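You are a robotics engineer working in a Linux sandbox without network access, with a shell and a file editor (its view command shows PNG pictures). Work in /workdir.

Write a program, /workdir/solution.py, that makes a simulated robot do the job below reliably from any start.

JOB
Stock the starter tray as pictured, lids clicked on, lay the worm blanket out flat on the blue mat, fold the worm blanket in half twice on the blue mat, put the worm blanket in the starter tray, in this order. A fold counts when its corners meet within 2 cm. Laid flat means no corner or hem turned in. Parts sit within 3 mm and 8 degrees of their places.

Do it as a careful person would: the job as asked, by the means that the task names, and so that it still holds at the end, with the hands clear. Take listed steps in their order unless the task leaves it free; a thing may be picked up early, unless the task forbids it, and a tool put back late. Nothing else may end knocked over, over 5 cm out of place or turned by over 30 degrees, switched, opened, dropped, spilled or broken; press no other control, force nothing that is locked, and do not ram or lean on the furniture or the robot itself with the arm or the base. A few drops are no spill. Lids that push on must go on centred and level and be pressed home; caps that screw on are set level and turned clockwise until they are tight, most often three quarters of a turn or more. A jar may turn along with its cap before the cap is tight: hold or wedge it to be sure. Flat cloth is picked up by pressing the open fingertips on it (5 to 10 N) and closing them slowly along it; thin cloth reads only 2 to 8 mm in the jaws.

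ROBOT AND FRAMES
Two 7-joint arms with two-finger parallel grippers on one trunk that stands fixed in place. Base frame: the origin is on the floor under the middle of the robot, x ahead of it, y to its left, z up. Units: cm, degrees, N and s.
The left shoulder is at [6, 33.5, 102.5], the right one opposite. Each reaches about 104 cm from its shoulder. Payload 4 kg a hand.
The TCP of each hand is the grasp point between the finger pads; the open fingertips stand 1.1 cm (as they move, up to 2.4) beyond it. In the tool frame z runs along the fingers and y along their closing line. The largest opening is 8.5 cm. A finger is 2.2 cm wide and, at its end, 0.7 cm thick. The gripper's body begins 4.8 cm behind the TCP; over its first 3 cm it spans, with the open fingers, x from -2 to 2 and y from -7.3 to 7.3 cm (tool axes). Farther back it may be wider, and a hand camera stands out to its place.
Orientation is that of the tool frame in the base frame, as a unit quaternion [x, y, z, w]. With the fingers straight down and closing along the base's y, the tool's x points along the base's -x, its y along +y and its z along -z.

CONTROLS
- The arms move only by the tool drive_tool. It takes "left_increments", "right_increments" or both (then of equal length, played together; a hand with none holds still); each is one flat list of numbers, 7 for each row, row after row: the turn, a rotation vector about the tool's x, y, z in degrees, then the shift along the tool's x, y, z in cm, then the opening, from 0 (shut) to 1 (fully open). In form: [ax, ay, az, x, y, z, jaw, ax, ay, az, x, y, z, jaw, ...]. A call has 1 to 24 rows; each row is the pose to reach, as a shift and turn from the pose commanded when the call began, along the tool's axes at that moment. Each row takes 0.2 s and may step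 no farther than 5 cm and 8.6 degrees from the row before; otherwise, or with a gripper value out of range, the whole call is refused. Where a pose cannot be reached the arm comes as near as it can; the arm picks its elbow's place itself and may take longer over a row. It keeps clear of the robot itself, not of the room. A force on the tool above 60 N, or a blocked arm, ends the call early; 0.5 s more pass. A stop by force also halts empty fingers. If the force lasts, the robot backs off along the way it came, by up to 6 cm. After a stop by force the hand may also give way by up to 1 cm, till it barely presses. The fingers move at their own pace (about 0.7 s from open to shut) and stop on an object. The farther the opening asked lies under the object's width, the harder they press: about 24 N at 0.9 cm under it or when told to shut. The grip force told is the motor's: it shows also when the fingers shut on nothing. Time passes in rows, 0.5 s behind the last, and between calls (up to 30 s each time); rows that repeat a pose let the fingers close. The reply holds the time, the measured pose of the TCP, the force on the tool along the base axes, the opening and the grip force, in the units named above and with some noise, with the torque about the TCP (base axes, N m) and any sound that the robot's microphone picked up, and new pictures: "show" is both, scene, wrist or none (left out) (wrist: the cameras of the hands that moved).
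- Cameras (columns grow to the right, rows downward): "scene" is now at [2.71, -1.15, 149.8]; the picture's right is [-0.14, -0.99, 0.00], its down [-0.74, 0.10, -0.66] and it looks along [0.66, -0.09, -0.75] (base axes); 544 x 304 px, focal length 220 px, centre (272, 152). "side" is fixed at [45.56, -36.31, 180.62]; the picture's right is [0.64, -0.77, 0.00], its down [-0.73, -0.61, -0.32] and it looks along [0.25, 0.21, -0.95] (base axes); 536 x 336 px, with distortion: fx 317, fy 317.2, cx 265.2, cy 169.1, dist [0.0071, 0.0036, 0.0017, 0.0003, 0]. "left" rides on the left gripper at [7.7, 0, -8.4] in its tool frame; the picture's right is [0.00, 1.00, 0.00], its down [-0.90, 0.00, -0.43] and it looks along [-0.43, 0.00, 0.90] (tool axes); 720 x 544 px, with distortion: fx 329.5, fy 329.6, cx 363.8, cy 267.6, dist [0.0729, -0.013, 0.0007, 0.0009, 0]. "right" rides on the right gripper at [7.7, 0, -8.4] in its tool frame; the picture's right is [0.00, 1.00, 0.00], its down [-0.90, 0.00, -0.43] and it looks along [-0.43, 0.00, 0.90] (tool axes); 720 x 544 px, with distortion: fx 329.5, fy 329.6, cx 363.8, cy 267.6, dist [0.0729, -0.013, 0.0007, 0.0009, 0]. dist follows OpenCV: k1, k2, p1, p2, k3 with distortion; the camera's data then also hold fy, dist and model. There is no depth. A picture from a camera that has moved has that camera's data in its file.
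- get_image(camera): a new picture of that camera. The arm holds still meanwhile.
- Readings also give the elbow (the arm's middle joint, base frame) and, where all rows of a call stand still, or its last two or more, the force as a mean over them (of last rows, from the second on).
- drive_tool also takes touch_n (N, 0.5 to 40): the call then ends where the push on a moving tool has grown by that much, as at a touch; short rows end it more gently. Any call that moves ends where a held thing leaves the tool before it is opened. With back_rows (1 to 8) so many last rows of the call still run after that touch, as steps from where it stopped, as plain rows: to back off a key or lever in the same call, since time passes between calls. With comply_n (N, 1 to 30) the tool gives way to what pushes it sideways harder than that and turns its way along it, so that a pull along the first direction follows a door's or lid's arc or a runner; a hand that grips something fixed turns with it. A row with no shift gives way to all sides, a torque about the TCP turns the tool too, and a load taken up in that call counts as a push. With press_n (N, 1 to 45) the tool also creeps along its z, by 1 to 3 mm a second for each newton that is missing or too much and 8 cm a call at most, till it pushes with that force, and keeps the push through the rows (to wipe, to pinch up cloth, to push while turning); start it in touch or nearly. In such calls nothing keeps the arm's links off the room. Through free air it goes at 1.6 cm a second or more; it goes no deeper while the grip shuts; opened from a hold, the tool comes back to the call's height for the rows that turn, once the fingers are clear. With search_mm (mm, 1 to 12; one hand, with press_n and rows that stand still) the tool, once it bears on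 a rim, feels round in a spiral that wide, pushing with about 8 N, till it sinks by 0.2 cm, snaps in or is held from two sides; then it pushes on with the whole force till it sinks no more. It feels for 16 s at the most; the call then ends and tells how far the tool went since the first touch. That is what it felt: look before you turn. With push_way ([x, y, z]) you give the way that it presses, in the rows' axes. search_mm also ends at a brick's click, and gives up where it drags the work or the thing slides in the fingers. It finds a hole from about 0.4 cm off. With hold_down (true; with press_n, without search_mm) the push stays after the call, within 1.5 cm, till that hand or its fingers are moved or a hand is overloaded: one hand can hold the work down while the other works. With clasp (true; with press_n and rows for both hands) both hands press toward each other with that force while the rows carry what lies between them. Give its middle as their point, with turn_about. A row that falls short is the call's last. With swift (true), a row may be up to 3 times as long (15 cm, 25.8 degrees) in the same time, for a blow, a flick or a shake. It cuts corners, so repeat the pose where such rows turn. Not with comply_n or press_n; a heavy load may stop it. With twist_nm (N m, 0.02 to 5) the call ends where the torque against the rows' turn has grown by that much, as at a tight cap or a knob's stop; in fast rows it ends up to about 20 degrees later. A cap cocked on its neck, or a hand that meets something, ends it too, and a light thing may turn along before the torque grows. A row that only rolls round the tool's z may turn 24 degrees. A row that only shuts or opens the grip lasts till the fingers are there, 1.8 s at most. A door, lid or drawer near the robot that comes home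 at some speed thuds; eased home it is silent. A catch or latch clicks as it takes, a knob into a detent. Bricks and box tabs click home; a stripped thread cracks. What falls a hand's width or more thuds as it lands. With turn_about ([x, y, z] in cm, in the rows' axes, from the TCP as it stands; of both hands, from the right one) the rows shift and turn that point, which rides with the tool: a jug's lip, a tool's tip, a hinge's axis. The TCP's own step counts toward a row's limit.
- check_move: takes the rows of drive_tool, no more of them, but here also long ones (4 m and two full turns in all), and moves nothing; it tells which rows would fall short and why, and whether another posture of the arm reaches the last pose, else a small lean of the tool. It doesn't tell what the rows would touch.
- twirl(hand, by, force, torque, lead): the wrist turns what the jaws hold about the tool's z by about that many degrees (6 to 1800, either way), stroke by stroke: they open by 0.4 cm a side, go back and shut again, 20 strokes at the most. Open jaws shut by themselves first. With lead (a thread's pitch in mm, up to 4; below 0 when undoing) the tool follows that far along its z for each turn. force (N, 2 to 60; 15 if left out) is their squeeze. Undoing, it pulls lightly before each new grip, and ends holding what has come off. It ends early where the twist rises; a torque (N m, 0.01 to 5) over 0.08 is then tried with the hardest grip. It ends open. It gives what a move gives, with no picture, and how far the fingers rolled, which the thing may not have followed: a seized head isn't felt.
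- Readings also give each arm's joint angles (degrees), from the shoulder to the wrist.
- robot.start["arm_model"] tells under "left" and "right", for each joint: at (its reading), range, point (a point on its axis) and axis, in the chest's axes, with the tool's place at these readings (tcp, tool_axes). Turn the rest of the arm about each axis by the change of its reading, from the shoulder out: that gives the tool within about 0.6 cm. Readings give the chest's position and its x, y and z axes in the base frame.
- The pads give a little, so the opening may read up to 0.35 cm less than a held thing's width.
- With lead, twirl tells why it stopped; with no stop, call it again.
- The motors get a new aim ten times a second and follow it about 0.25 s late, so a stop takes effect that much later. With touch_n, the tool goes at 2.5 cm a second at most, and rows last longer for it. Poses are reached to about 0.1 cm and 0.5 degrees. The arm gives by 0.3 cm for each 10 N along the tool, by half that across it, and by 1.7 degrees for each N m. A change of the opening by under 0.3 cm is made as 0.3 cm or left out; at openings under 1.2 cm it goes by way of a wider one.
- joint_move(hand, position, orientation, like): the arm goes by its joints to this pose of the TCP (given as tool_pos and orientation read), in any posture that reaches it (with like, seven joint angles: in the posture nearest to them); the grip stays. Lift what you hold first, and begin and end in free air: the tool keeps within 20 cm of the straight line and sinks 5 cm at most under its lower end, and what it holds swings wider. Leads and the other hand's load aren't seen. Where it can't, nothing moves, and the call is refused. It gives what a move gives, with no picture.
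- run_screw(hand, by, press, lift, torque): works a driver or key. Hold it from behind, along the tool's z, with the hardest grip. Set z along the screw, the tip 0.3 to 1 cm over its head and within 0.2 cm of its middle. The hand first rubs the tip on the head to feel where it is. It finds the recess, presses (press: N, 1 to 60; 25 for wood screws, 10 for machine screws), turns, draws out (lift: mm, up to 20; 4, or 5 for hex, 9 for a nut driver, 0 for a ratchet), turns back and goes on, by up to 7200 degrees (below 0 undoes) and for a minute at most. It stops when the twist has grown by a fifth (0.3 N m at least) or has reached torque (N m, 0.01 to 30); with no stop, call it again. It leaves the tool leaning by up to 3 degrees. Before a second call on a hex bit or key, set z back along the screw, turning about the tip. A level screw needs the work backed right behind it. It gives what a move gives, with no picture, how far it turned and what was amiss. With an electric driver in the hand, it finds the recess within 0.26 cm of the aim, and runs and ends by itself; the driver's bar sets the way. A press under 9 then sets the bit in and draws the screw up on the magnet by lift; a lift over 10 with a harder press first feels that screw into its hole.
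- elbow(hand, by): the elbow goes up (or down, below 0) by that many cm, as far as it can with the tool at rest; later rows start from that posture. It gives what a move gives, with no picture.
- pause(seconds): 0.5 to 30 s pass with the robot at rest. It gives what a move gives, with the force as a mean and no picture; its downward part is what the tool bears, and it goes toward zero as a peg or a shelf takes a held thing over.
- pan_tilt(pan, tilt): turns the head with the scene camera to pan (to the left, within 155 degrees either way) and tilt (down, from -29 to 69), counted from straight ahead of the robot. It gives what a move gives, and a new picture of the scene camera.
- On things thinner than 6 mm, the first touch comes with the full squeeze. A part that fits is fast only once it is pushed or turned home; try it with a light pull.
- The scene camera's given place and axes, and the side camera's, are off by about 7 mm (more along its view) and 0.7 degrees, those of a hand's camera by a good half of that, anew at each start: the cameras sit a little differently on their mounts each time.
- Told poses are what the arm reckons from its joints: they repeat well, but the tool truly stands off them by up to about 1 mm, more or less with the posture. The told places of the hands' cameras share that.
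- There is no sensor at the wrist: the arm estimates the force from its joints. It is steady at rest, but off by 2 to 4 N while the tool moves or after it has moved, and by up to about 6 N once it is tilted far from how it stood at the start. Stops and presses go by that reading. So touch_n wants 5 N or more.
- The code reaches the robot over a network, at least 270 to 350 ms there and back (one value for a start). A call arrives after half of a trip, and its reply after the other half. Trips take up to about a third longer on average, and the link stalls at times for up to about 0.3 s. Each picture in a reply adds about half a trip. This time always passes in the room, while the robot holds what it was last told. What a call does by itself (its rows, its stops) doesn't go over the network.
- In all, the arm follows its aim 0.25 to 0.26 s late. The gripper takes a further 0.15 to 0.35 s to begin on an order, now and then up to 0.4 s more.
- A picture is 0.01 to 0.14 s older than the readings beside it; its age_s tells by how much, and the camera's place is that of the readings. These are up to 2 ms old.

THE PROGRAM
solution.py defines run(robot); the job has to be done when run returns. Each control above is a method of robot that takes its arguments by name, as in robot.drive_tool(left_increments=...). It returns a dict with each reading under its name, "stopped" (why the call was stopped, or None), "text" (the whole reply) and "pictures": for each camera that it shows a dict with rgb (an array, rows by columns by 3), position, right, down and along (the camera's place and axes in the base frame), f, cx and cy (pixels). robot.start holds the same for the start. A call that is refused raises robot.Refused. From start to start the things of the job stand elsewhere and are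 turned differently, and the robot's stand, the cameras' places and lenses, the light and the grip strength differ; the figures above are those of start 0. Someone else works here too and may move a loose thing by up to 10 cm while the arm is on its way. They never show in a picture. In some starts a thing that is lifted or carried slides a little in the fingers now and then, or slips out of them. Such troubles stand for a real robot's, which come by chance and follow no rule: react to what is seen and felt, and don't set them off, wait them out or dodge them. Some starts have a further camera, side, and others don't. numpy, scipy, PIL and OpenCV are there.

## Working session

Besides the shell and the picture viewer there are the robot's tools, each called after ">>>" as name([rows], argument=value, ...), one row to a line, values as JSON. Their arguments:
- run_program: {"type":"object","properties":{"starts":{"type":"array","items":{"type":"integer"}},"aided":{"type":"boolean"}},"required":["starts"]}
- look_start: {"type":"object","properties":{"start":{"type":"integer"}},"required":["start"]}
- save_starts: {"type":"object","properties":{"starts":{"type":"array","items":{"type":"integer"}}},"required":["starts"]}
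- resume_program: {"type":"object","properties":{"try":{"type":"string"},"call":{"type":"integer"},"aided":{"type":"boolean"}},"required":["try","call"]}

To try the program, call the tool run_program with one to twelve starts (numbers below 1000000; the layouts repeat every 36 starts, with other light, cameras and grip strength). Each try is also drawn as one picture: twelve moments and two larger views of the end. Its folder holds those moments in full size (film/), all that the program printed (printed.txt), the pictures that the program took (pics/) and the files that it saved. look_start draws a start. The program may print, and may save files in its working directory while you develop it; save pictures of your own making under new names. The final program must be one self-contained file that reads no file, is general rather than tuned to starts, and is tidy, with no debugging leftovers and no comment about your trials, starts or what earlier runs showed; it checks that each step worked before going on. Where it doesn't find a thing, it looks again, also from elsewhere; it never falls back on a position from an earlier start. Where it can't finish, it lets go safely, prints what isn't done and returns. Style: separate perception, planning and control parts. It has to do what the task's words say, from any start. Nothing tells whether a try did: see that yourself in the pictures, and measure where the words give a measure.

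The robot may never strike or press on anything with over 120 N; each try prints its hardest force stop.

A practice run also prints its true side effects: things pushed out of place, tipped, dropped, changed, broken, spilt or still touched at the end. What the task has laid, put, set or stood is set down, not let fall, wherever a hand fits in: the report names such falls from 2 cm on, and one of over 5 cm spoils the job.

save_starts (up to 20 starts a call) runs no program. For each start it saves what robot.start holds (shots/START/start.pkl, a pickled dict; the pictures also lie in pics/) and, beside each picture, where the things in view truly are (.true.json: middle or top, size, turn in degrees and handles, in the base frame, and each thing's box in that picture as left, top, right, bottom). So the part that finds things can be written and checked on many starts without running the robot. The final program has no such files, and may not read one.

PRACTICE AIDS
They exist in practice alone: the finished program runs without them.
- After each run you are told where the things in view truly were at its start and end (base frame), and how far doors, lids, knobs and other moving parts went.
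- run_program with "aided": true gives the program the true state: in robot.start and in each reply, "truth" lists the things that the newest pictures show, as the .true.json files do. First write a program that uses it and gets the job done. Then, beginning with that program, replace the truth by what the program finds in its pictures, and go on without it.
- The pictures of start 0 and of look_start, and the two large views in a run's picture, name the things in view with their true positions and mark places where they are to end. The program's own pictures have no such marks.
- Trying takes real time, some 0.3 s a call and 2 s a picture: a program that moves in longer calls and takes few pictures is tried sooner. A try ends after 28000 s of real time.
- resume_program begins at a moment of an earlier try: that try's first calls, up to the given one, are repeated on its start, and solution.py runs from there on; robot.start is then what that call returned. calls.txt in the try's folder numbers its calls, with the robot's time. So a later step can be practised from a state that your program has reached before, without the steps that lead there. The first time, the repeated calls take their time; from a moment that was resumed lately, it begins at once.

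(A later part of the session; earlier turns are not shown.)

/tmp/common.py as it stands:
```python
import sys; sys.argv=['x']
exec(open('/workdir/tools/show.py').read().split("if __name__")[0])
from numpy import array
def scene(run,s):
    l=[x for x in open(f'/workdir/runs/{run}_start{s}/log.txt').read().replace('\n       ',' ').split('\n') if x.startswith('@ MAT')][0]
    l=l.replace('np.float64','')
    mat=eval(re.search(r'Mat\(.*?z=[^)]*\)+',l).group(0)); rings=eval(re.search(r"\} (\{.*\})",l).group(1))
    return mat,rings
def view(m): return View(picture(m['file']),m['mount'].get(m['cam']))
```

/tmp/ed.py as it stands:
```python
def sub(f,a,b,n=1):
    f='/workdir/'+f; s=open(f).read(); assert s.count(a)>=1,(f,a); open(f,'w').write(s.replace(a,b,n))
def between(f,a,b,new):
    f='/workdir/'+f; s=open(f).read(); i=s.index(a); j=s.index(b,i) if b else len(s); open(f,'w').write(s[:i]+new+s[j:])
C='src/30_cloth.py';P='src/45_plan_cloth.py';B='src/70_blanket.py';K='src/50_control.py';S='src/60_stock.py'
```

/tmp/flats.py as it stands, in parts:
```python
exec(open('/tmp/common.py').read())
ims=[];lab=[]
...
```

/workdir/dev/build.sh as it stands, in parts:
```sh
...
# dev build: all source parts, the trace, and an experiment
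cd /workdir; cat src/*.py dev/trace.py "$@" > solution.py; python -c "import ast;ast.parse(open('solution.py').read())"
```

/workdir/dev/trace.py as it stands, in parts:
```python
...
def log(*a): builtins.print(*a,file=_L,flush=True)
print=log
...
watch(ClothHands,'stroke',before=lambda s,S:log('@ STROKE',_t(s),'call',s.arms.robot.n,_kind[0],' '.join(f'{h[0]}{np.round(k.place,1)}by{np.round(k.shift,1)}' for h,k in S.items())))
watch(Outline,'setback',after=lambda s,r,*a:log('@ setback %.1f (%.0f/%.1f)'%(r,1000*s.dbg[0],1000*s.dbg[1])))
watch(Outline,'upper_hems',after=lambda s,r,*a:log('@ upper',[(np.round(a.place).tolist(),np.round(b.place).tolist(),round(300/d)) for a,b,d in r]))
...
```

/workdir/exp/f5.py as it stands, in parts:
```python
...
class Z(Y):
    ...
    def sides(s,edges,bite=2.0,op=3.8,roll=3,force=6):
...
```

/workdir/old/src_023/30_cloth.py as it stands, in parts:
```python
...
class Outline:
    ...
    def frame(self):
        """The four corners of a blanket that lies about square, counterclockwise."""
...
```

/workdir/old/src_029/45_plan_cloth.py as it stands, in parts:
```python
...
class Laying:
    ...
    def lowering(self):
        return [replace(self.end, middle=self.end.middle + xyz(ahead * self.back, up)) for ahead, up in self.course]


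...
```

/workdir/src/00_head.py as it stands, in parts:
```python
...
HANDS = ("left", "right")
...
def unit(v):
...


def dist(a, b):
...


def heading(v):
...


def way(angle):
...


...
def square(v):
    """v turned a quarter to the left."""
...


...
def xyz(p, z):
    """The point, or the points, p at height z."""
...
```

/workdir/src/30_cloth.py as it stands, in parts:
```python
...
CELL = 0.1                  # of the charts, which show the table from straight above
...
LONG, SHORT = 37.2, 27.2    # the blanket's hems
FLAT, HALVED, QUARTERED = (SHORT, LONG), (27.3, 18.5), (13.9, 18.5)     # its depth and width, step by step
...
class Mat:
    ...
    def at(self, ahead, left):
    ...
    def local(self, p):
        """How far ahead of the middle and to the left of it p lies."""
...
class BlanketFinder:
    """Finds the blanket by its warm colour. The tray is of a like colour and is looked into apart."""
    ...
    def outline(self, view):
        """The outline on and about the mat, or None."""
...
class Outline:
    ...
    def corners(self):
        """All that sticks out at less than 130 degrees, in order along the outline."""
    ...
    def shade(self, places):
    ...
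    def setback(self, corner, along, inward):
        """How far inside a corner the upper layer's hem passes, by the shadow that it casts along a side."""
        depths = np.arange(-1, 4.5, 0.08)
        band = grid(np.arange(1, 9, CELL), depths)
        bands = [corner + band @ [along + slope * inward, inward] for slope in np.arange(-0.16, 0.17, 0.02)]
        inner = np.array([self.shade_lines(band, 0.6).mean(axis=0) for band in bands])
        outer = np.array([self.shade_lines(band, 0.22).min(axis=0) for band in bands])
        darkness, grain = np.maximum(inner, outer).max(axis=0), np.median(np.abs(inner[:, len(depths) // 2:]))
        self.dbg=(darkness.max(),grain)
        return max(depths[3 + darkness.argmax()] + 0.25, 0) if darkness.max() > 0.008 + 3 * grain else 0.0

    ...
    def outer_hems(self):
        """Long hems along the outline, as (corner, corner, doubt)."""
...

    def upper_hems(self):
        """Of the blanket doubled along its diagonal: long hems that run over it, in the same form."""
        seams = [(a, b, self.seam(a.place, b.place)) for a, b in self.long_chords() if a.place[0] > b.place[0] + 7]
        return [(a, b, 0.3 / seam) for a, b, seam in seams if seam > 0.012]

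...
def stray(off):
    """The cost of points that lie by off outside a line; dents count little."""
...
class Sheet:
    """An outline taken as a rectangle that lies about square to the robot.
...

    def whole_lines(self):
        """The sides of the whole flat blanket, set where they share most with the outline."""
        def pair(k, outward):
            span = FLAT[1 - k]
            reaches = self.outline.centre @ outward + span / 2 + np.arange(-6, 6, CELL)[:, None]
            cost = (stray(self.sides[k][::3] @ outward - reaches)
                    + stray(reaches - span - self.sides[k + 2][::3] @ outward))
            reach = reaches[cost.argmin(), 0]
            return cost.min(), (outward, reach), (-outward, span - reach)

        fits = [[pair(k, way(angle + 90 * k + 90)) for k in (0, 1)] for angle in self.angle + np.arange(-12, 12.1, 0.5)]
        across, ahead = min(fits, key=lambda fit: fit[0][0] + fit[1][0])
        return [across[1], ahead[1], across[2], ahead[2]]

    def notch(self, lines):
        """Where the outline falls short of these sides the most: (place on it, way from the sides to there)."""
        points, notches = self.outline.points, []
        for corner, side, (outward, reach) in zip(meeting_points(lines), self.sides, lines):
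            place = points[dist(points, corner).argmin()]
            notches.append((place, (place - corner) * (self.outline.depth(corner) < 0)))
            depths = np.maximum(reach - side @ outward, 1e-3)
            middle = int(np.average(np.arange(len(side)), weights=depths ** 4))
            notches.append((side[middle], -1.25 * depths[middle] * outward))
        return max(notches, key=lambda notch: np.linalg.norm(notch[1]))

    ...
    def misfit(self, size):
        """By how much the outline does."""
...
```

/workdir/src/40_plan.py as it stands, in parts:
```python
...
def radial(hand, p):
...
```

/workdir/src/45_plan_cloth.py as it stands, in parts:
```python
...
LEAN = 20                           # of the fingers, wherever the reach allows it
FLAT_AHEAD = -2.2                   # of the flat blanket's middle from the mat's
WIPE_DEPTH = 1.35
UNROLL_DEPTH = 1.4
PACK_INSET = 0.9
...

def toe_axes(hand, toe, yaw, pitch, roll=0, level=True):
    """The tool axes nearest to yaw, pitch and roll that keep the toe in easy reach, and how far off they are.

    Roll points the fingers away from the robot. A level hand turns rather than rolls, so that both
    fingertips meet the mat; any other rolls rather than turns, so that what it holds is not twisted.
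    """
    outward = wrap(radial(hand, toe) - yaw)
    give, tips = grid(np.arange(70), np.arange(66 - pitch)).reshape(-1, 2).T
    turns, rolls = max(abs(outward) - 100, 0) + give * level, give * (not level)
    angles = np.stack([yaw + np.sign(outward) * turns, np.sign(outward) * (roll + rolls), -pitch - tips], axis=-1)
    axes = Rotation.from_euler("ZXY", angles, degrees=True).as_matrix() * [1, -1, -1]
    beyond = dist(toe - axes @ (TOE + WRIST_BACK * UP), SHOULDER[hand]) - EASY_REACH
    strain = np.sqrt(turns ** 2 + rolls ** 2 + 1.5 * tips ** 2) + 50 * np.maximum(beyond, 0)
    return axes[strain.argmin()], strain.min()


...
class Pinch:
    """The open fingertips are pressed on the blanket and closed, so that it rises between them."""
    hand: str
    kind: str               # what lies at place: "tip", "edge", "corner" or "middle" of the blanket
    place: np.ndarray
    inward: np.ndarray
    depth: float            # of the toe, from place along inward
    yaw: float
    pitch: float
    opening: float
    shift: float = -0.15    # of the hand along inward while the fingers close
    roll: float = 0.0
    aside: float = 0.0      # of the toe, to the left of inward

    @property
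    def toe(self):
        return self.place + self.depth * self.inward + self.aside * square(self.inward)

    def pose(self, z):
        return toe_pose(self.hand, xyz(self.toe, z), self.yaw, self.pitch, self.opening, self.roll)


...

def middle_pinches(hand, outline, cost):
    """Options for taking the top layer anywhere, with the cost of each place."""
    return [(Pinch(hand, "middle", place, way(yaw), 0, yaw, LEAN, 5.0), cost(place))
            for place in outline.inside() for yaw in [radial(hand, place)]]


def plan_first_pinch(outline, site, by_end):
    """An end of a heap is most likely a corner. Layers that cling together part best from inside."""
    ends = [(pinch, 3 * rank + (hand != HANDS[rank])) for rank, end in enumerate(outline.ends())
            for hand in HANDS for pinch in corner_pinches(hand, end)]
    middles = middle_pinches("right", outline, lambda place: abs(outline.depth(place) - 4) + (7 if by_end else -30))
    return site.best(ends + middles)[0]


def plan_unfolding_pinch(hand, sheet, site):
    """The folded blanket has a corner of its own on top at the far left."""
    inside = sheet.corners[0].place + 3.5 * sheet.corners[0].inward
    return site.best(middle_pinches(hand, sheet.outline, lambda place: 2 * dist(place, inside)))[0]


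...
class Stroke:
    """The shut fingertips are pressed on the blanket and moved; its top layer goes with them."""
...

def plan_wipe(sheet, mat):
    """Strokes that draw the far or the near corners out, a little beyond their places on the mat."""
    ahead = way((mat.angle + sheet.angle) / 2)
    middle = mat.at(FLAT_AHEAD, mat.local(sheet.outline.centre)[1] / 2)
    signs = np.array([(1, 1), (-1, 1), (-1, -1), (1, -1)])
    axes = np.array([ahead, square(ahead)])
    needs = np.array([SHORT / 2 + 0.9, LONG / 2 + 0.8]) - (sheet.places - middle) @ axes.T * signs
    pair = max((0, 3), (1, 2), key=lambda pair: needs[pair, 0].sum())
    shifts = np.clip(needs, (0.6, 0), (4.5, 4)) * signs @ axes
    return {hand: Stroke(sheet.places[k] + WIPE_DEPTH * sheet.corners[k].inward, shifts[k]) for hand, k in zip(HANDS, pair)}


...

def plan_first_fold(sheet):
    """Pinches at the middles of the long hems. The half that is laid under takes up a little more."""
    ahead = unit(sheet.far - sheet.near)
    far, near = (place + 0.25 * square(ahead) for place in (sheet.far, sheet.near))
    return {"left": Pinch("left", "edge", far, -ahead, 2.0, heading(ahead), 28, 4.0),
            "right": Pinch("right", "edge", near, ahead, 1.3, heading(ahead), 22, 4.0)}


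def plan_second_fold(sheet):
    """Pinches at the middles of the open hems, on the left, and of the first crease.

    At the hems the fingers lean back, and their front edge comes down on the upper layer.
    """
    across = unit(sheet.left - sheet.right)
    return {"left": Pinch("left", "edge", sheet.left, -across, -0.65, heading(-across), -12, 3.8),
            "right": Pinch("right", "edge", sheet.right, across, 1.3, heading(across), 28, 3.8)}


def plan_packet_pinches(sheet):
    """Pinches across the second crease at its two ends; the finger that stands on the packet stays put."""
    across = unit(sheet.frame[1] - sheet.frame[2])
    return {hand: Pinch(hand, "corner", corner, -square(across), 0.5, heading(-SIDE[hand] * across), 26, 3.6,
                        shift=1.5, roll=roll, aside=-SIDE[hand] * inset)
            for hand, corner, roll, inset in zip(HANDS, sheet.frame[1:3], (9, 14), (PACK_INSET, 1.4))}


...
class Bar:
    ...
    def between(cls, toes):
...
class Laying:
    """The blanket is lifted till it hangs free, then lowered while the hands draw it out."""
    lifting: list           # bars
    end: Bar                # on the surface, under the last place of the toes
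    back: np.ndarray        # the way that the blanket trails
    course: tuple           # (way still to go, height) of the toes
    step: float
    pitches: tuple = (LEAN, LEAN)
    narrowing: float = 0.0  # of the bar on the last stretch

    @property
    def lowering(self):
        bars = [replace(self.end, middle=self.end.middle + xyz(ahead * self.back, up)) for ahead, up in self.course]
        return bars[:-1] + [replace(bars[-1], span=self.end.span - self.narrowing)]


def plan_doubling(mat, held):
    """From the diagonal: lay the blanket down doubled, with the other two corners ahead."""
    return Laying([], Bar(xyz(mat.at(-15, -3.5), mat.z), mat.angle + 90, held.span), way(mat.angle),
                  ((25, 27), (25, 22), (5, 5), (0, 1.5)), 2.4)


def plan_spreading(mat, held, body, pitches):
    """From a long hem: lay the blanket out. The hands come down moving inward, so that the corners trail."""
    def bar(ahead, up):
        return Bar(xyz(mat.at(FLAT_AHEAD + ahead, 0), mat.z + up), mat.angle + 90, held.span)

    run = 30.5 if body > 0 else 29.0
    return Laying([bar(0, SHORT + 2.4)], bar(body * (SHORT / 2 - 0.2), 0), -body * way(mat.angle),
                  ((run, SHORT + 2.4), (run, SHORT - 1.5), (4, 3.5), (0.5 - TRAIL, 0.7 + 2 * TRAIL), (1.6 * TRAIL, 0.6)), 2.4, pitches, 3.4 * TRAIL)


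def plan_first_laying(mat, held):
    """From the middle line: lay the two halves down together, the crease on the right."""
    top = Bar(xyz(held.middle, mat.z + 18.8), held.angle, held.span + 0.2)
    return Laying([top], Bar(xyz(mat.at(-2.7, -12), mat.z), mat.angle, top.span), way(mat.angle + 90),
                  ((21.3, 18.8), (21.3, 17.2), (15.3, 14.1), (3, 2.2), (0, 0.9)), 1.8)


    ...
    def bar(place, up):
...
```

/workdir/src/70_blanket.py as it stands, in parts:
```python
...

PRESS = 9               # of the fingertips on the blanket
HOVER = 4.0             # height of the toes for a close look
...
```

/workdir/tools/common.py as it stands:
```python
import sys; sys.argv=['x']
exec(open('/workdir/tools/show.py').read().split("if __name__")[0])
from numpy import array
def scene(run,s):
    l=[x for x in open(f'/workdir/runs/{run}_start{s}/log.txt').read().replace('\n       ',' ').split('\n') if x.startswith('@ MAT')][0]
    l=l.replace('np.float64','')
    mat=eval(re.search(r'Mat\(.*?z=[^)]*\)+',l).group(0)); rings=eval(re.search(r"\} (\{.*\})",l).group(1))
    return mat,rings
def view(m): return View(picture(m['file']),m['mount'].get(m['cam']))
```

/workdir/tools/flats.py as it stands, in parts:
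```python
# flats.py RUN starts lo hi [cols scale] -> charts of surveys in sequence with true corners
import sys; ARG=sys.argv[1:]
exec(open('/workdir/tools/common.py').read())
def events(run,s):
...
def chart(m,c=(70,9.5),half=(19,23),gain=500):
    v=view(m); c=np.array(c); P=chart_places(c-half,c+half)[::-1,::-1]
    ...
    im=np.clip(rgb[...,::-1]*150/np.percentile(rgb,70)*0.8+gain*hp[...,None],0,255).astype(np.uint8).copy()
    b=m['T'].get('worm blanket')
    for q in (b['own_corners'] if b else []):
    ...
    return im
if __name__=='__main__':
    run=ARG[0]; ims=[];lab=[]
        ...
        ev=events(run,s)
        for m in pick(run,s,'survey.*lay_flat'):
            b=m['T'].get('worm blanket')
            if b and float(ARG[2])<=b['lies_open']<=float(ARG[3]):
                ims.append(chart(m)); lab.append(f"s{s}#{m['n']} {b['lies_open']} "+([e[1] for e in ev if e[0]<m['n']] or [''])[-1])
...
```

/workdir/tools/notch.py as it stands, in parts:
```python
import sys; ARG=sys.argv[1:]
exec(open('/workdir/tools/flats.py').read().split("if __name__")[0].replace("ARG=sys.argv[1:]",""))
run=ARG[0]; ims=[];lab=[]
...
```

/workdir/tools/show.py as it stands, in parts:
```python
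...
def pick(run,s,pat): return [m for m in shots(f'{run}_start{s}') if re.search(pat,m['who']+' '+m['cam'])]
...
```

View /workdir/v/a.png

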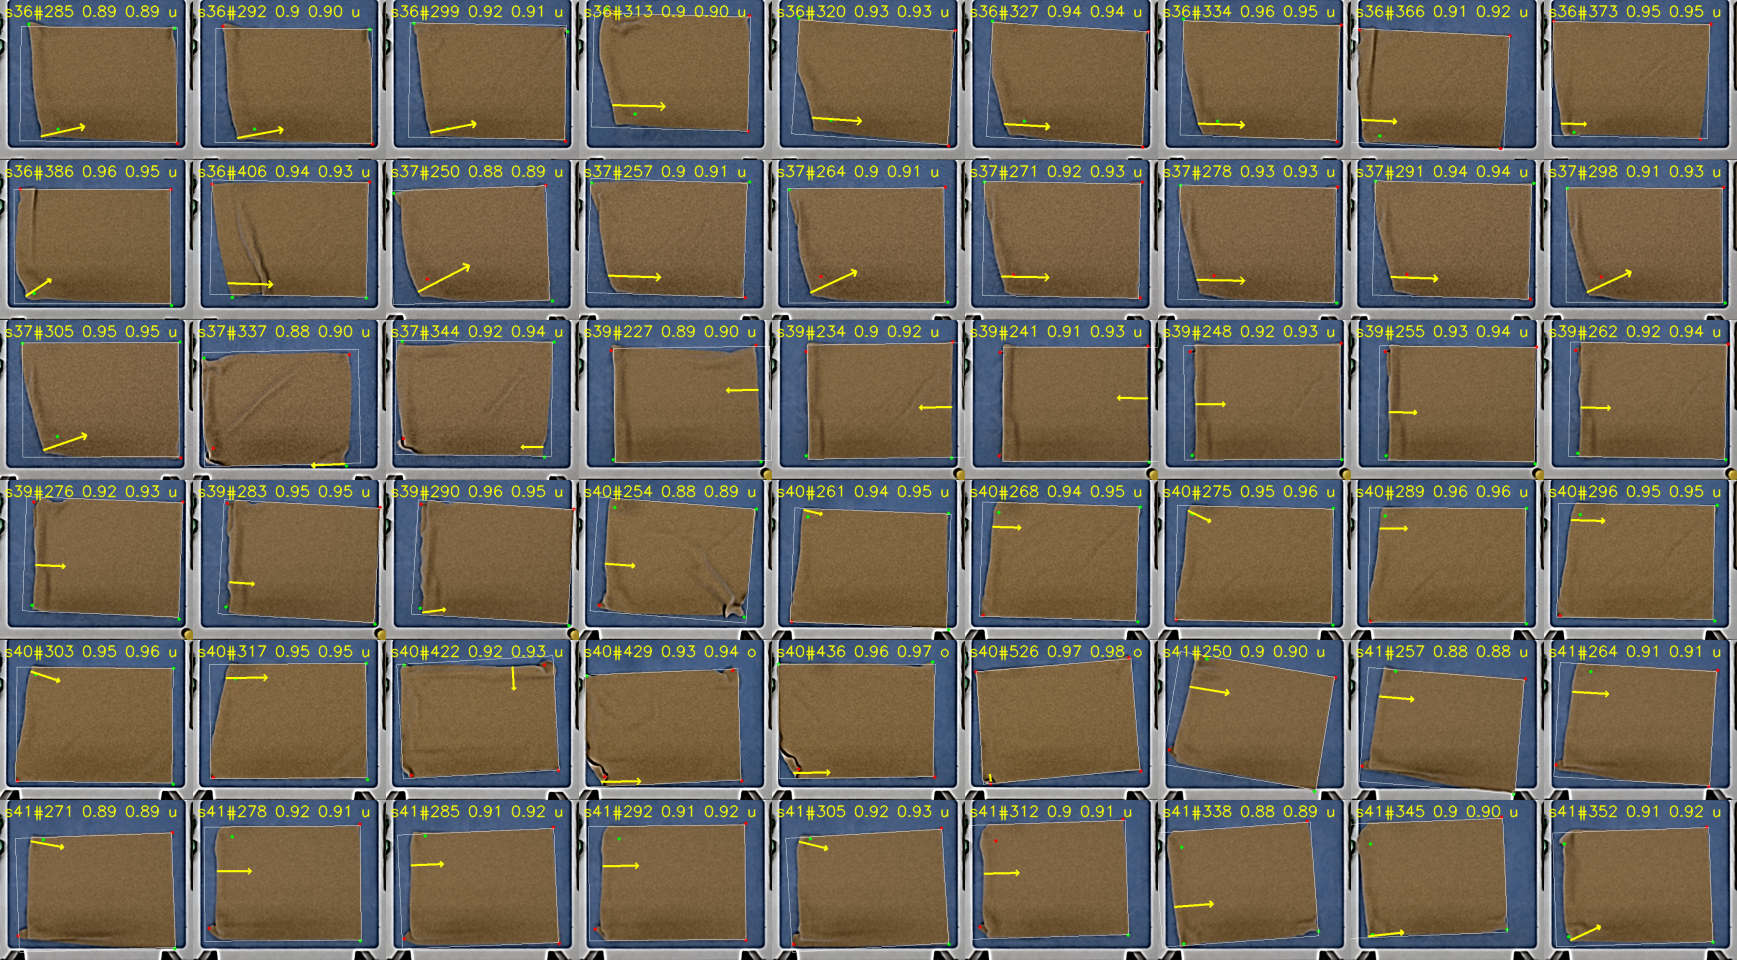

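```bash
cd /workdir; cat > tools/rough.py <<'E'
import sys; ARG=sys.argv[1:]
exec(open('/workdir/tools/flats.py').read().split("if __name__")[0].replace("ARG=sys.argv[1:]",""))
run=ARG[0]
for s in ARG[1].split(','):
    mat,rings=scene(run,s); F=BlanketFinder(mat,rings); ev=events(run,s); out=[]
    for m in pick(run,s,'survey.*lay_flat'):
        b=m['T'].get('worm blanket'); e=([e[1] for e in ev if e[0]<m['n']] or [''])[-1]
        if b and 0.84<=b['lies_open'] and 'wipe' in e:
            o=F.outline(view(m)); sh=Sheet(o); r=[]
            for k in range(4):
                band=sh.sides[k][30:-30,None]-np.arange(0.4,4,CELL)[:,None]*sh.outward[k]
                r.append(int(1000*o.shade(band).mean(0).std()))
            out.append(f"#{m['n']}:{b['lies_open']}{r}")
        if 'SP' in e and b['lies_open']>0.66:
            o=F.outline(view(m)); print('   hems',m['n'],b['lies_open'],round(Sheet(o).misfit(FLAT),1),[(round(a.place[0]),round(dist(a.place,c.place),1),round(d,1),round(a.flaw,1),round(c.flaw,1)) for a,c,d in o.outer_hems()],'->',([x[1] for x in ev if x[0]>=m['n']]+[''])[0])
    print(s,' '.join(out))
E
python tools/rough.py 030 36,37,38,39,40,41,42,44,45,46,47 | sed 's/np.float64//g'
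```

```text
   hems 239 0.77 6.9 [(83, (33.5), (1.2), (0.6), (8.8)), (59, (30.0), (0.5), (2.5), (0.7))] -> SP -1 T31
   hems 258 0.83 8.0 [(82, (34.7), (0.4), (0.2), (4.2)), (57, (29.6), (0.4), (1.5), (1.3))] -> SP 1 T31
   hems 278 0.84 5.4 [(84, (32.9), (1.9), (1.2), (4.0)), (57, (30.9), (0.4), (2.0), (0.6))] -> ST wipe.6
   hems 359 0.91 2.9 [(83, (36.9), (1.0), (0.3), (1.9)), (57, (31.8), (0.4), (2.3), (1.3))] -> ST wipe.3
36 #285:0.89[23, 7, 5, 7] #292:0.9[25, 9, 5, 6] #299:0.92[13, 9, 4, 5] #313:0.9[30, 37, 3, 8] #320:0.93[20, 13, 5, 5] #327:0.94[22, 8, 4, 5] #334:0.96[21, 10, 4, 6] #366:0.91[44, 18, 2, 4] #373:0.95[15, 20, 3, 7] #386:0.96[25, 9, 3, 5] #393:0.98[16, 17, 3, 6] #406:0.94[1, 22, 4, 6] #413:1.0[2, 8, 4, 5]
   hems 224 0.81 6.8 [(84, (35.3), (1.2), (2.7), (6.6)), (60, (30.0), (0.7), (2.7), (1.1))] -> SP -1 T31
   hems 243 0.86 5.5 [(83, (36.3), (0.9), (0.5), (3.1))] -> ST wipe.6
   hems 330 0.88 3.9 [(83, (33.8), (0.9), (3.2), (3.6)), (59, (32.1), (1.1), (4.1), (1.3))] -> ST wipe. 
37 #250:0.88[14, 9, 1, 1] #257:0.9[10, 22, 1, 1] #264:0.9[21, 8, 1, 2] #271:0.92[25, 16, 3, 2] #278:0.93[25, 7, 2, 2] #291:0.94[22, 16, 3, 2] #298:0.91[29, 7, 3, 2] #305:0.95[27, 15, 3, 3] #337:0.88[45, 12, 2, 4] #344:0.92[26, 29, 1, 7] #351:0.98[13, 5, 1, 2] #358:1.0[3, 18, 1, 3]
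   hems 346 0.68 9.7 [(84, (31.2), (1.8), (1.9), (5.0)), (70, (34.0), (2.1), (2.4), (2.2))] -> SP -1 T35
   hems 364 0.93 2.0 [(84, (35.4), (1.5), (1.7), (4.2)), (57, (35.2), (1.1), (1.3), (2.4))] -> ST wipe.6
38 #371:0.97[5, 6, 3, 3]
   hems 209 0.86 3.8 [(55, (33.4), (0.4), (2.9), (1.1)), (83, (33.0), (2.1), (2.8), (2.6))] -> SP -1
   hems 220 0.86 4.0 [(55, (33.6), (0.5), (3.4), (1.4)), (83, (33.0), (2.1), (2.4), (2.8))] -> ST wipe. 
   hems 308 0.95 1.9 [(84, (36.9), (1.0), (0.5), (2.1)), (57, (33.0), (0.5), (2.2), (2.4))] -> ST wipe.7
   hems 402 0.95 1.6 [(84, (35.3), (0.8), (2.3), (2.2)), (59, (36.1), (0.8), (1.1), (2.8))] -> ST wipe.6
39 #227:0.89[28, 9, 1, 7] #234:0.9[30, 7, 4, 2] #241:0.91[30, 7, 5, 2] #248:0.92[28, 5, 5, 2] #255:0.93[33, 6, 6, 2] #262:0.92[25, 8, 5, 2] #276:0.92[33, 22, 5, 4] #283:0.95[35, 7, 5, 2] #290:0.96[37, 7, 5, 2] #315:0.98[3, 8, 4, 2] #330:0.99[3, 16, 5, 4] #345:0.99[2, 7, 4, 3] #360:0.99[2, 15, 4, 4] #375:0.98[5, 6, 4, 2] #409:0.99[2, 7, 5, 3]
   hems 229 0.77 5.9 [(85, (33.6), (1.0), (3.7), (5.9)), (62, (32.3), (3.1), (3.9), (0.8))] -> SP -1 T35
   hems 247 0.83 4.1 [(82, (33.3), (1.6), (1.4), (1.7)), (57, (33.1), (0.8), (6.5), (3.9))] -> ST wipe.2
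   hems 396 0.84 3.9 [(84, (34.9), (1.9), (2.7), (9.4))] -> SP 1 T32
   hems 415 0.82 3.7 [(85, (34.2), (2.1), (6.3), (5.4))] -> ST wipe.4
   hems 500 0.95 1.4 [(81, (36.0), (2.0), (5.1), (2.6)), (59, (37.6), (1.2), (3.5), (1.4))] -> SP 1 T32
   hems 519 0.9 2.3 [(60, (37.5), (1.7), (3.9), (1.0)), (87, (35.7), (1.5), (4.9), (3.2))] -> ST wipe. 
40 #254:0.88[18, 15, 17, 7] #261:0.94[10, 12, 8, 5] #268:0.94[17, 6, 7, 6] #275:0.95[10, 5, 7, 7] #289:0.96[12, 7, 6, 5] #296:0.95[12, 5, 6, 7] #303:0.95[10, 8, 6, 5] #317:0.95[12, 5, 6, 7] #422:0.92[15, 19, 3, 17] #429:0.93[36, 9, 2, 5] #436:0.96[43, 9, 1, 9] #443:0.99[23, 6, 2, 8] #458:1.0[24, 7, 2, 8] #471:1.0[30, 9, 1, 8] #484:0.99[47, 8, 1, 8] #526:0.97[12, 11, 1, 9]
   hems 226 0.83 4.3 [(83, (31.8), (2.4), (0.7), (3.5)), (63, (32.8), (0.3), (4.0), (1.7))] -> SP -1
   hems 243 0.82 4.6 [(82, (32.2), (2.2), (0.4), (4.0)), (63, (32.5), (0.5), (3.8), (2.0))] -> ST wipe. 
   hems 331 0.82 4.6 [(54, (31.5), (0.7), (2.1), (2.7)), (82, (33.0), (0.9), (0.6), (3.4))] -> ST wipe.8
   hems 418 0.95 1.7 [(83, (35.3), (1.3), (4.9), (2.0)), (58, (36.3), (0.6), (1.7), (1.6))] -> ST wipe.5
41 #250:0.9[11, 6, 2, 4] #257:0.88[11, 21, 2, 5] #264:0.91[10, 8, 2, 6] #271:0.89[8, 26, 3, 3] #278:0.92[12, 3, 2, 6] #285:0.91[8, 19, 2, 5] #292:0.91[10, 2, 2, 7] #305:0.92[6, 32, 2, 4] #312:0.9[14, 16, 2, 8] #338:0.88[16, 5, 2, 6] #345:0.9[17, 21, 2, 8] #352:0.91[19, 13, 2, 4] #359:0.94[23, 13, 3, 8] #366:0.95[28, 11, 3, 5] #373:0.98[23, 16, 3, 7] #380:0.98[26, 6, 3, 6] #393:0.97[28, 16, 4, 5] #400:0.97[17, 10, 3, 7] #425:1.0[5, 6, 3, 6]
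   hems 211 0.78 4.5 [(82, (32.3), (1.8), (5.4), (7.5)), (61, (34.4), (2.1), (3.7), (0.7))] -> SP -1 T35
   hems 229 0.8 4.8 [(81, (37.1), (1.0), (0.7), (0.8))] -> ST wipe.6
42 #236:0.91[3, 46, 3, 6] #243:0.98[2, 22, 5, 7] #256:0.98[2, 37, 7, 6] #263:0.99[1, 8, 6, 7]
   hems 237 0.82 5.3 [(64, (36.7), (1.9), (1.1), (0.9))] -> SP -1 T35
   hems 256 0.86 4.6 [(57, (29.5), (2.0), (5.5), (4.4)), (82, (37.3), (1.4), (1.1), (1.3))] -> ST wipe.7
   hems 573 0.89 3.2 [(58, (36.9), (1.8), (1.0), (0.8)), (84, (34.6), (1.5), (4.5), (2.4))] -> ST wipe.7
44 #263:0.93[3, 27, 6, 3] #270:0.99[2, 13, 8, 6] #277:0.98[3, 9, 7, 4] #284:0.99[2, 14, 8, 5] #299:1.0[3, 4, 5, 4] #580:0.98[6, 7, 3, 4] #593:0.98[7, 8, 3, 4] #600:1.0[4, 8, 3, 5]
   hems 210 0.93 2.3 [(57, (36.7), (1.2), (1.0), (1.4)), (82, (34.5), (1.5), (4.3), (4.4))] -> ST wipe. 
   hems 373 0.89 3.0 [(62, (36.8), (1.0), (1.7), (0.7))] -> ST wipe.5
   hems 465 0.9 2.8 [(82, (35.3), (1.2), (6.0), (1.7)), (57, (33.8), (2.8), (1.4), (4.9))] -> ST wipe. 
   hems 612 0.91 3.0 [(82, (34.2), (2.6), (5.9), (5.1)), (60, (36.8), (1.3), (1.6), (1.2))] -> ST wipe.6
   hems 645 0.88 3.8 [(81, (37.2), (1.8), (4.6), (1.2)), (57, (33.4), (3.1), (1.5), (4.1))] -> ST wipe.9
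45 #217:0.99[2, 5, 2, 2] #232:1.0[2, 7, 2, 4] #380:0.96[3, 13, 7, 4] #387:0.99[2, 22, 5, 3] #402:0.99[2, 4, 15, 5] #417:0.98[2, 7, 7, 5] #432:0.98[2, 13, 6, 3] #447:0.98[2, 6, 3, 4] #472:0.97[3, 18, 3, 3] #479:1.0[1, 19, 2, 4] #494:1.0[2, 8, 1, 3] #619:0.99[3, 7, 5, 3] #652:0.98[2, 14, 2, 4] #667:1.0[3, 18, 4, 5] #682:1.0[2, 7, 2, 3]
   hems 308 0.8 5.8 [(58, (34.7), (1.0), (0.7), (1.4)), (81, (35.4), (1.6), (12.0), (1.8))] -> SP -1 T35
   hems 326 0.88 3.4 [(56, (34.0), (0.7), (1.8), (1.5)), (82, (36.2), (1.1), (3.2), (1.1))] -> ST wipe.4
46 #333:0.95[4, 16, 15, 3] #340:0.99[3, 10, 8, 6] #347:0.99[4, 8, 9, 5] #354:0.99[3, 11, 3, 5]
   hems 261 0.84 3.7 [(82, (33.2), (3.8), (2.4), (2.3))] -> SP 1 T31
   hems 280 0.86 4.5 [(84, (33.4), (2.4), (0.8), (4.0))] -> ST wipe.1
47 #287:0.94[3, 6, 2, 4] #294:0.98[2, 7, 5, 2] #301:0.96[2, 13, 5, 2] #308:0.99[2, 9, 5, 2] #323:0.99[2, 13, 6, 3] #338:0.97[3, 13, 7, 2] #345:0.98[3, 7, 7, 2]
```

```bash
cd /workdir; cat > /tmp/e2.py <<'E'
exec(open('/tmp/ed.py').read())
# perception
between(C,"    def whole_lines(self):","    def notch(self",'''    def unevenness(self, k):
        """How the shade varies inward from a side; a plain hem is even, a rolled one is not."""
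        side = self.sides[k][len(self.sides[k]) // 8:][:len(self.sides[k]) * 3 // 4 + 1]
        return self.outline.shade(side[:, None] - np.arange(0.4, 4, CELL)[:, None] * self.outward[k]).mean(axis=0).std()

    def whole_lines(self):
        """The sides of the whole flat blanket, set where they share most with the plain hems."""
        trust = 1 / (0.005 + np.array([self.unevenness(k) for k in range(4)]))

        def pair(k, outward):
            span = FLAT[1 - k]
            reaches = self.outline.centre @ outward + span / 2 + np.arange(-6, 6, CELL)[:, None]
            cost = np.average([stray(self.sides[k][::3] @ outward - reaches),
                               stray(reaches - span - self.sides[k + 2][::3] @ outward)], 0, trust[k::2])
            reach = reaches[cost.argmin(), 0]
            return cost.min(), (outward, reach), (-outward, span - reach)

        fits = [[pair(k, way(angle + 90 * k + 90)) for k in (0, 1)] for angle in self.angle + np.arange(-12, 12.1, 0.5)]
        across, ahead = min(fits, key=lambda fit: fit[0][0] + fit[1][0])
        return [across[1], ahead[1], across[2], ahead[2]]

''')
sub(C,'''    def upper_hems(self):''','''    def has_whole_hem(self):
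        return any(dist(a.place, b.place) + bulge > LONG - 1.9 and max(a.flaw, b.flaw) < 5
                   for a, b, bulge in self.outer_hems())

    def upper_hems(self):''')
sub(C,"        self.dbg=(darkness.max(),grain)\n","")
sub('dev/trace.py',"log('@ setback %.1f (%.0f/%.1f)'%(r,1000*s.dbg[0],1000*s.dbg[1]))","log('@ setback %.1f'%r)")
# planning
between(P,"WIPE_DEPTH = 1.35","\n\n\ndef toe_axes","PRESS = 9                           # of the fingertips on the blanket")
sub(P,'''    aside: float = 0.0      # of the toe, to the left of inward
''','''    aside: float = 0.0      # of the toe, to the left of inward
    force: float = PRESS
''')
between(P,"def middle_pinches(","def plan_first_pinch",'''def middle_pinches(hand, outline, cost):
    """Options for taking the blanket anywhere, with the cost of each place. A light pinch takes only the top layer."""
    return [(Pinch(hand, "middle", place, way(yaw), 0, yaw, LEAN, 3.4, force=4.5), cost(place))
            for place in outline.inside() for yaw in [radial(hand, place)]]


''')
sub(P,"inside = sheet.corners[0].place + 3.5 * sheet.corners[0].inward","inside = sheet.corners[0].place + 6 * sheet.corners[0].inward")
between(P,"def plan_wipe(","def plan_first_fold",'''def plan_wipe(sheet, mat, last_pair):
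    """The far or the near pair of corners, and strokes that draw it out a little beyond its place on the mat."""
    ahead = way((mat.angle + sheet.angle) / 2)
    middle = mat.at(FLAT_AHEAD, mat.local(sheet.outline.centre)[1] / 2)
    signs = np.array([(1, 1), (-1, 1), (-1, -1), (1, -1)])
    axes = np.array([ahead, square(ahead)])
    needs = np.array([SHORT / 2 + 0.9, LONG / 2 + 0.8]) - (sheet.places - middle) @ axes.T * signs
    pair = max({(0, 3), (1, 2)} - {last_pair}, key=lambda pair: needs[pair, :].sum())
    shifts = np.clip(needs, (0.6, 0), (5, 7)) * signs @ axes
    return pair, {hand: Stroke(sheet.places[k] + 2.2 * sheet.corners[k].inward, shifts[k])
                  for hand, k in zip(HANDS, pair)}


def plan_unrolling(outline, place, dent, over):
    """A stroke for a dent in the outline: what is turned over is pushed out, what is turned under rolled out."""
    width, inward = min(np.linalg.norm(dent), 5), unit(dent)
    inside = unit(inward + unit(outline.centre - place))
    if over:
        return Stroke(place + (width + 0.9) * inside, -(1.5 * width + 1.3) * inward)
    return Stroke(place + (width + 1.4) * inside, (2 * width + 1.2) * inward)


def plan_dressing(sheet):
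    """By how much the corners of the first fold miss each other at the worst, and the stroke that mends it.

    An upper layer that falls short shows its hem. Either way the sheet is too long from the crease.
    """
    outline, lengths, out = sheet.outline, sheet.lengths(), -sheet.outward[2]
    spread = max(lengths[0] - HALVED[0], 0)
    sides = {0: 3, 1: 1}        # beside each open corner
    insets = {k: outline.setback(sheet.frame[k], -out, -sheet.outward[side]) for k, side in sides.items()}
    options = []
    for k, side in sides.items():
        corner, aside, excess = sheet.frame[k], sheet.outward[side], 2 * (lengths[side] - HALVED[1])
        short = min(outline.setback(corner, -aside, -out), max(excess, 0) + 0.8)
        inset = min(insets[k] if any(insets.values()) or spread < 1.2 or k == 0 else spread, spread + 0.5)
        pull = short * out + inset * aside
        options.append((np.linalg.norm(pull),
                        Stroke(corner - (short + 1.1) * out - (inset + 1.1) * aside, pull + 0.1 * unit(pull))))
        long = excess * (short < 0.3)
        options.append((long - 0.3, Stroke(corner - (lengths[side] - 3) * out - 2.5 * aside, -min(long, 2.5) * out)))
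    return max(options, key=lambda option: option[0])


''')
sub(P,"place + 0.25 * square(ahead) for","place + 0.35 * square(ahead) for")
between(P,"def plan_second_fold(","def plan_packet_pinches",'''def plan_second_fold(sheet):
    """Pinches at the middles of the open hems, on the left, and of the first crease.

    At the hems the fingers lean back, and their front edge comes down on the upper layer.
    """
    across = unit(sheet.left - sheet.right)
    left, right = (place - 0.25 * square(across) for place in (sheet.left, sheet.right))
    return {"left": Pinch("left", "edge", left, -across, 1.3, heading(-across), 24, 4.2, force=12) if PLAIN else
            Pinch("left", "edge", left, -across, -0.65, heading(-across), -12, 3.8),
            "right": Pinch("right", "edge", right, across, 1.3, heading(across), 28, 3.8)}


PLAIN = False


''')
sub(P,"(PACK_INSET, 1.4)","(0.9, 1.4)")
between(P,"    run = 30.5 if body","\n\n\ndef plan_first_laying",'''    run = 30.5 if body > 0 else 29.0
    return Laying([bar(0, SHORT + 2.4)], bar(body * (SHORT / 2 - 0.2), 0), -body * way(mat.angle),
                  ((run, SHORT + 2.4), (run, SHORT - 1.5), (4, 3.5), (0.5, 0.7), (0, 0.6)), 2.4, pitches)''')
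sub(P,'''"""From a long hem: lay the blanket out. The hands come down moving inward, so that the corners trail."""''','''"""From a long hem: lay the blanket out."""''')
sub(P,"    narrowing: float = 0.0  # of the bar on the last stretch\n","")
between(P,"        bars = [replace(self.end","\n\n\ndef plan_doubling","        return [replace(self.end, middle=self.end.middle + xyz(ahead * self.back, up)) for ahead, up in self.course]")
E
python /tmp/e2.py; grep -n "PLAIN\|CREASE\|PRESS" src/45_plan_cloth.py; git -C /workdir status 2>/dev/null | head -2; ls exp/ | tail -30; grep -n "1.3\b" exp/f[0-9].py | head
```

```text
6:PRESS = 9                           # of the fingertips on the blanket
45:    force: float = PRESS
199:    return {"left": Pinch("left", "edge", left, -across, 1.3, heading(-across), 24, 4.2, force=12) if PLAIN else
204:PLAIN = False
c1.py
e1.py
e2.py
e3.py
e4.py
e5.py
e6.py
e7.py
f0.py
f1.py
f2.py
f2b.py
f3.py
f4.py
f5.py
f6.py
f7.py
flat1.py
g0.py
g1.py
g2.py
g3.py
g4.py
lib0.py
lib1.py
q1.py
q2.py
s1.py
v25.py
v30.py
exp/f1.py:8:    f.grab({'left':C[1,1],'right':C[1,-1]},{'left':(1.8,1.8,45,20,4.2),'right':(1.0,1.3,35,42,3.4)},force=7,shift=0.8)
exp/f2.py:34:    f.grab({'left':C[-1,1],'right':C[-1,-1]},{'left':(1.3,1.3,-45,15,5.0),'right':(1.3,1.3,45,15,5.0)},force=8,shift=0.5)
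exp/f4.py:10:    P=[P[-1],bar(0.4,1.3)]; a.move(bar_paths(P,yaws),step=1.2); note(a,'over'); log('toes',{h:a.toe(h) for h in HANDS})
exp/f5.py:9:        s.nip({'left':far-2.0*d,'right':near+1.3*d},{'left':(y,28,4.0),'right':(y,22,4.0)})
exp/f6.py:9:        P={h:[pose(h,1.3,14,5),pose(h,1.3,4,5)] for h in HANDS}; log('CAN',arms.can_move(P)); arms.move(P)
exp/f6.py:11:        arms.move({'left':[pose('left',1.3,0.7,5)]},step=1.2); arms.press_down(['left'],5,4)
exp/f6.py:15:        arms.move({'left':[pose('left',toe,0.6)],'right':[pose('right',1.3,0.9)]},step=1.2); arms.press_down(HANDS,force,4)
exp/f7.py:7:            A=turn(ridge,sign*r)@hand_axes(yaw,p); c=np.hypot(r-roll,1.3*(p-pitch))+50*max(stretch(hand,toe-A@TOE,A)-EASY_REACH,0)
exp/f7.py:17:        P={h:[pose(h,1.3,14,5),pose(h,1.3,4,5)] for h in HANDS}; log('CAN',arms.can_move(P)); arms.move(P)
exp/f7.py:19:        arms.move({'left':[pose('left',1.3,0.7,5)]},step=1.2); arms.press_down(['left'],5,4)
```

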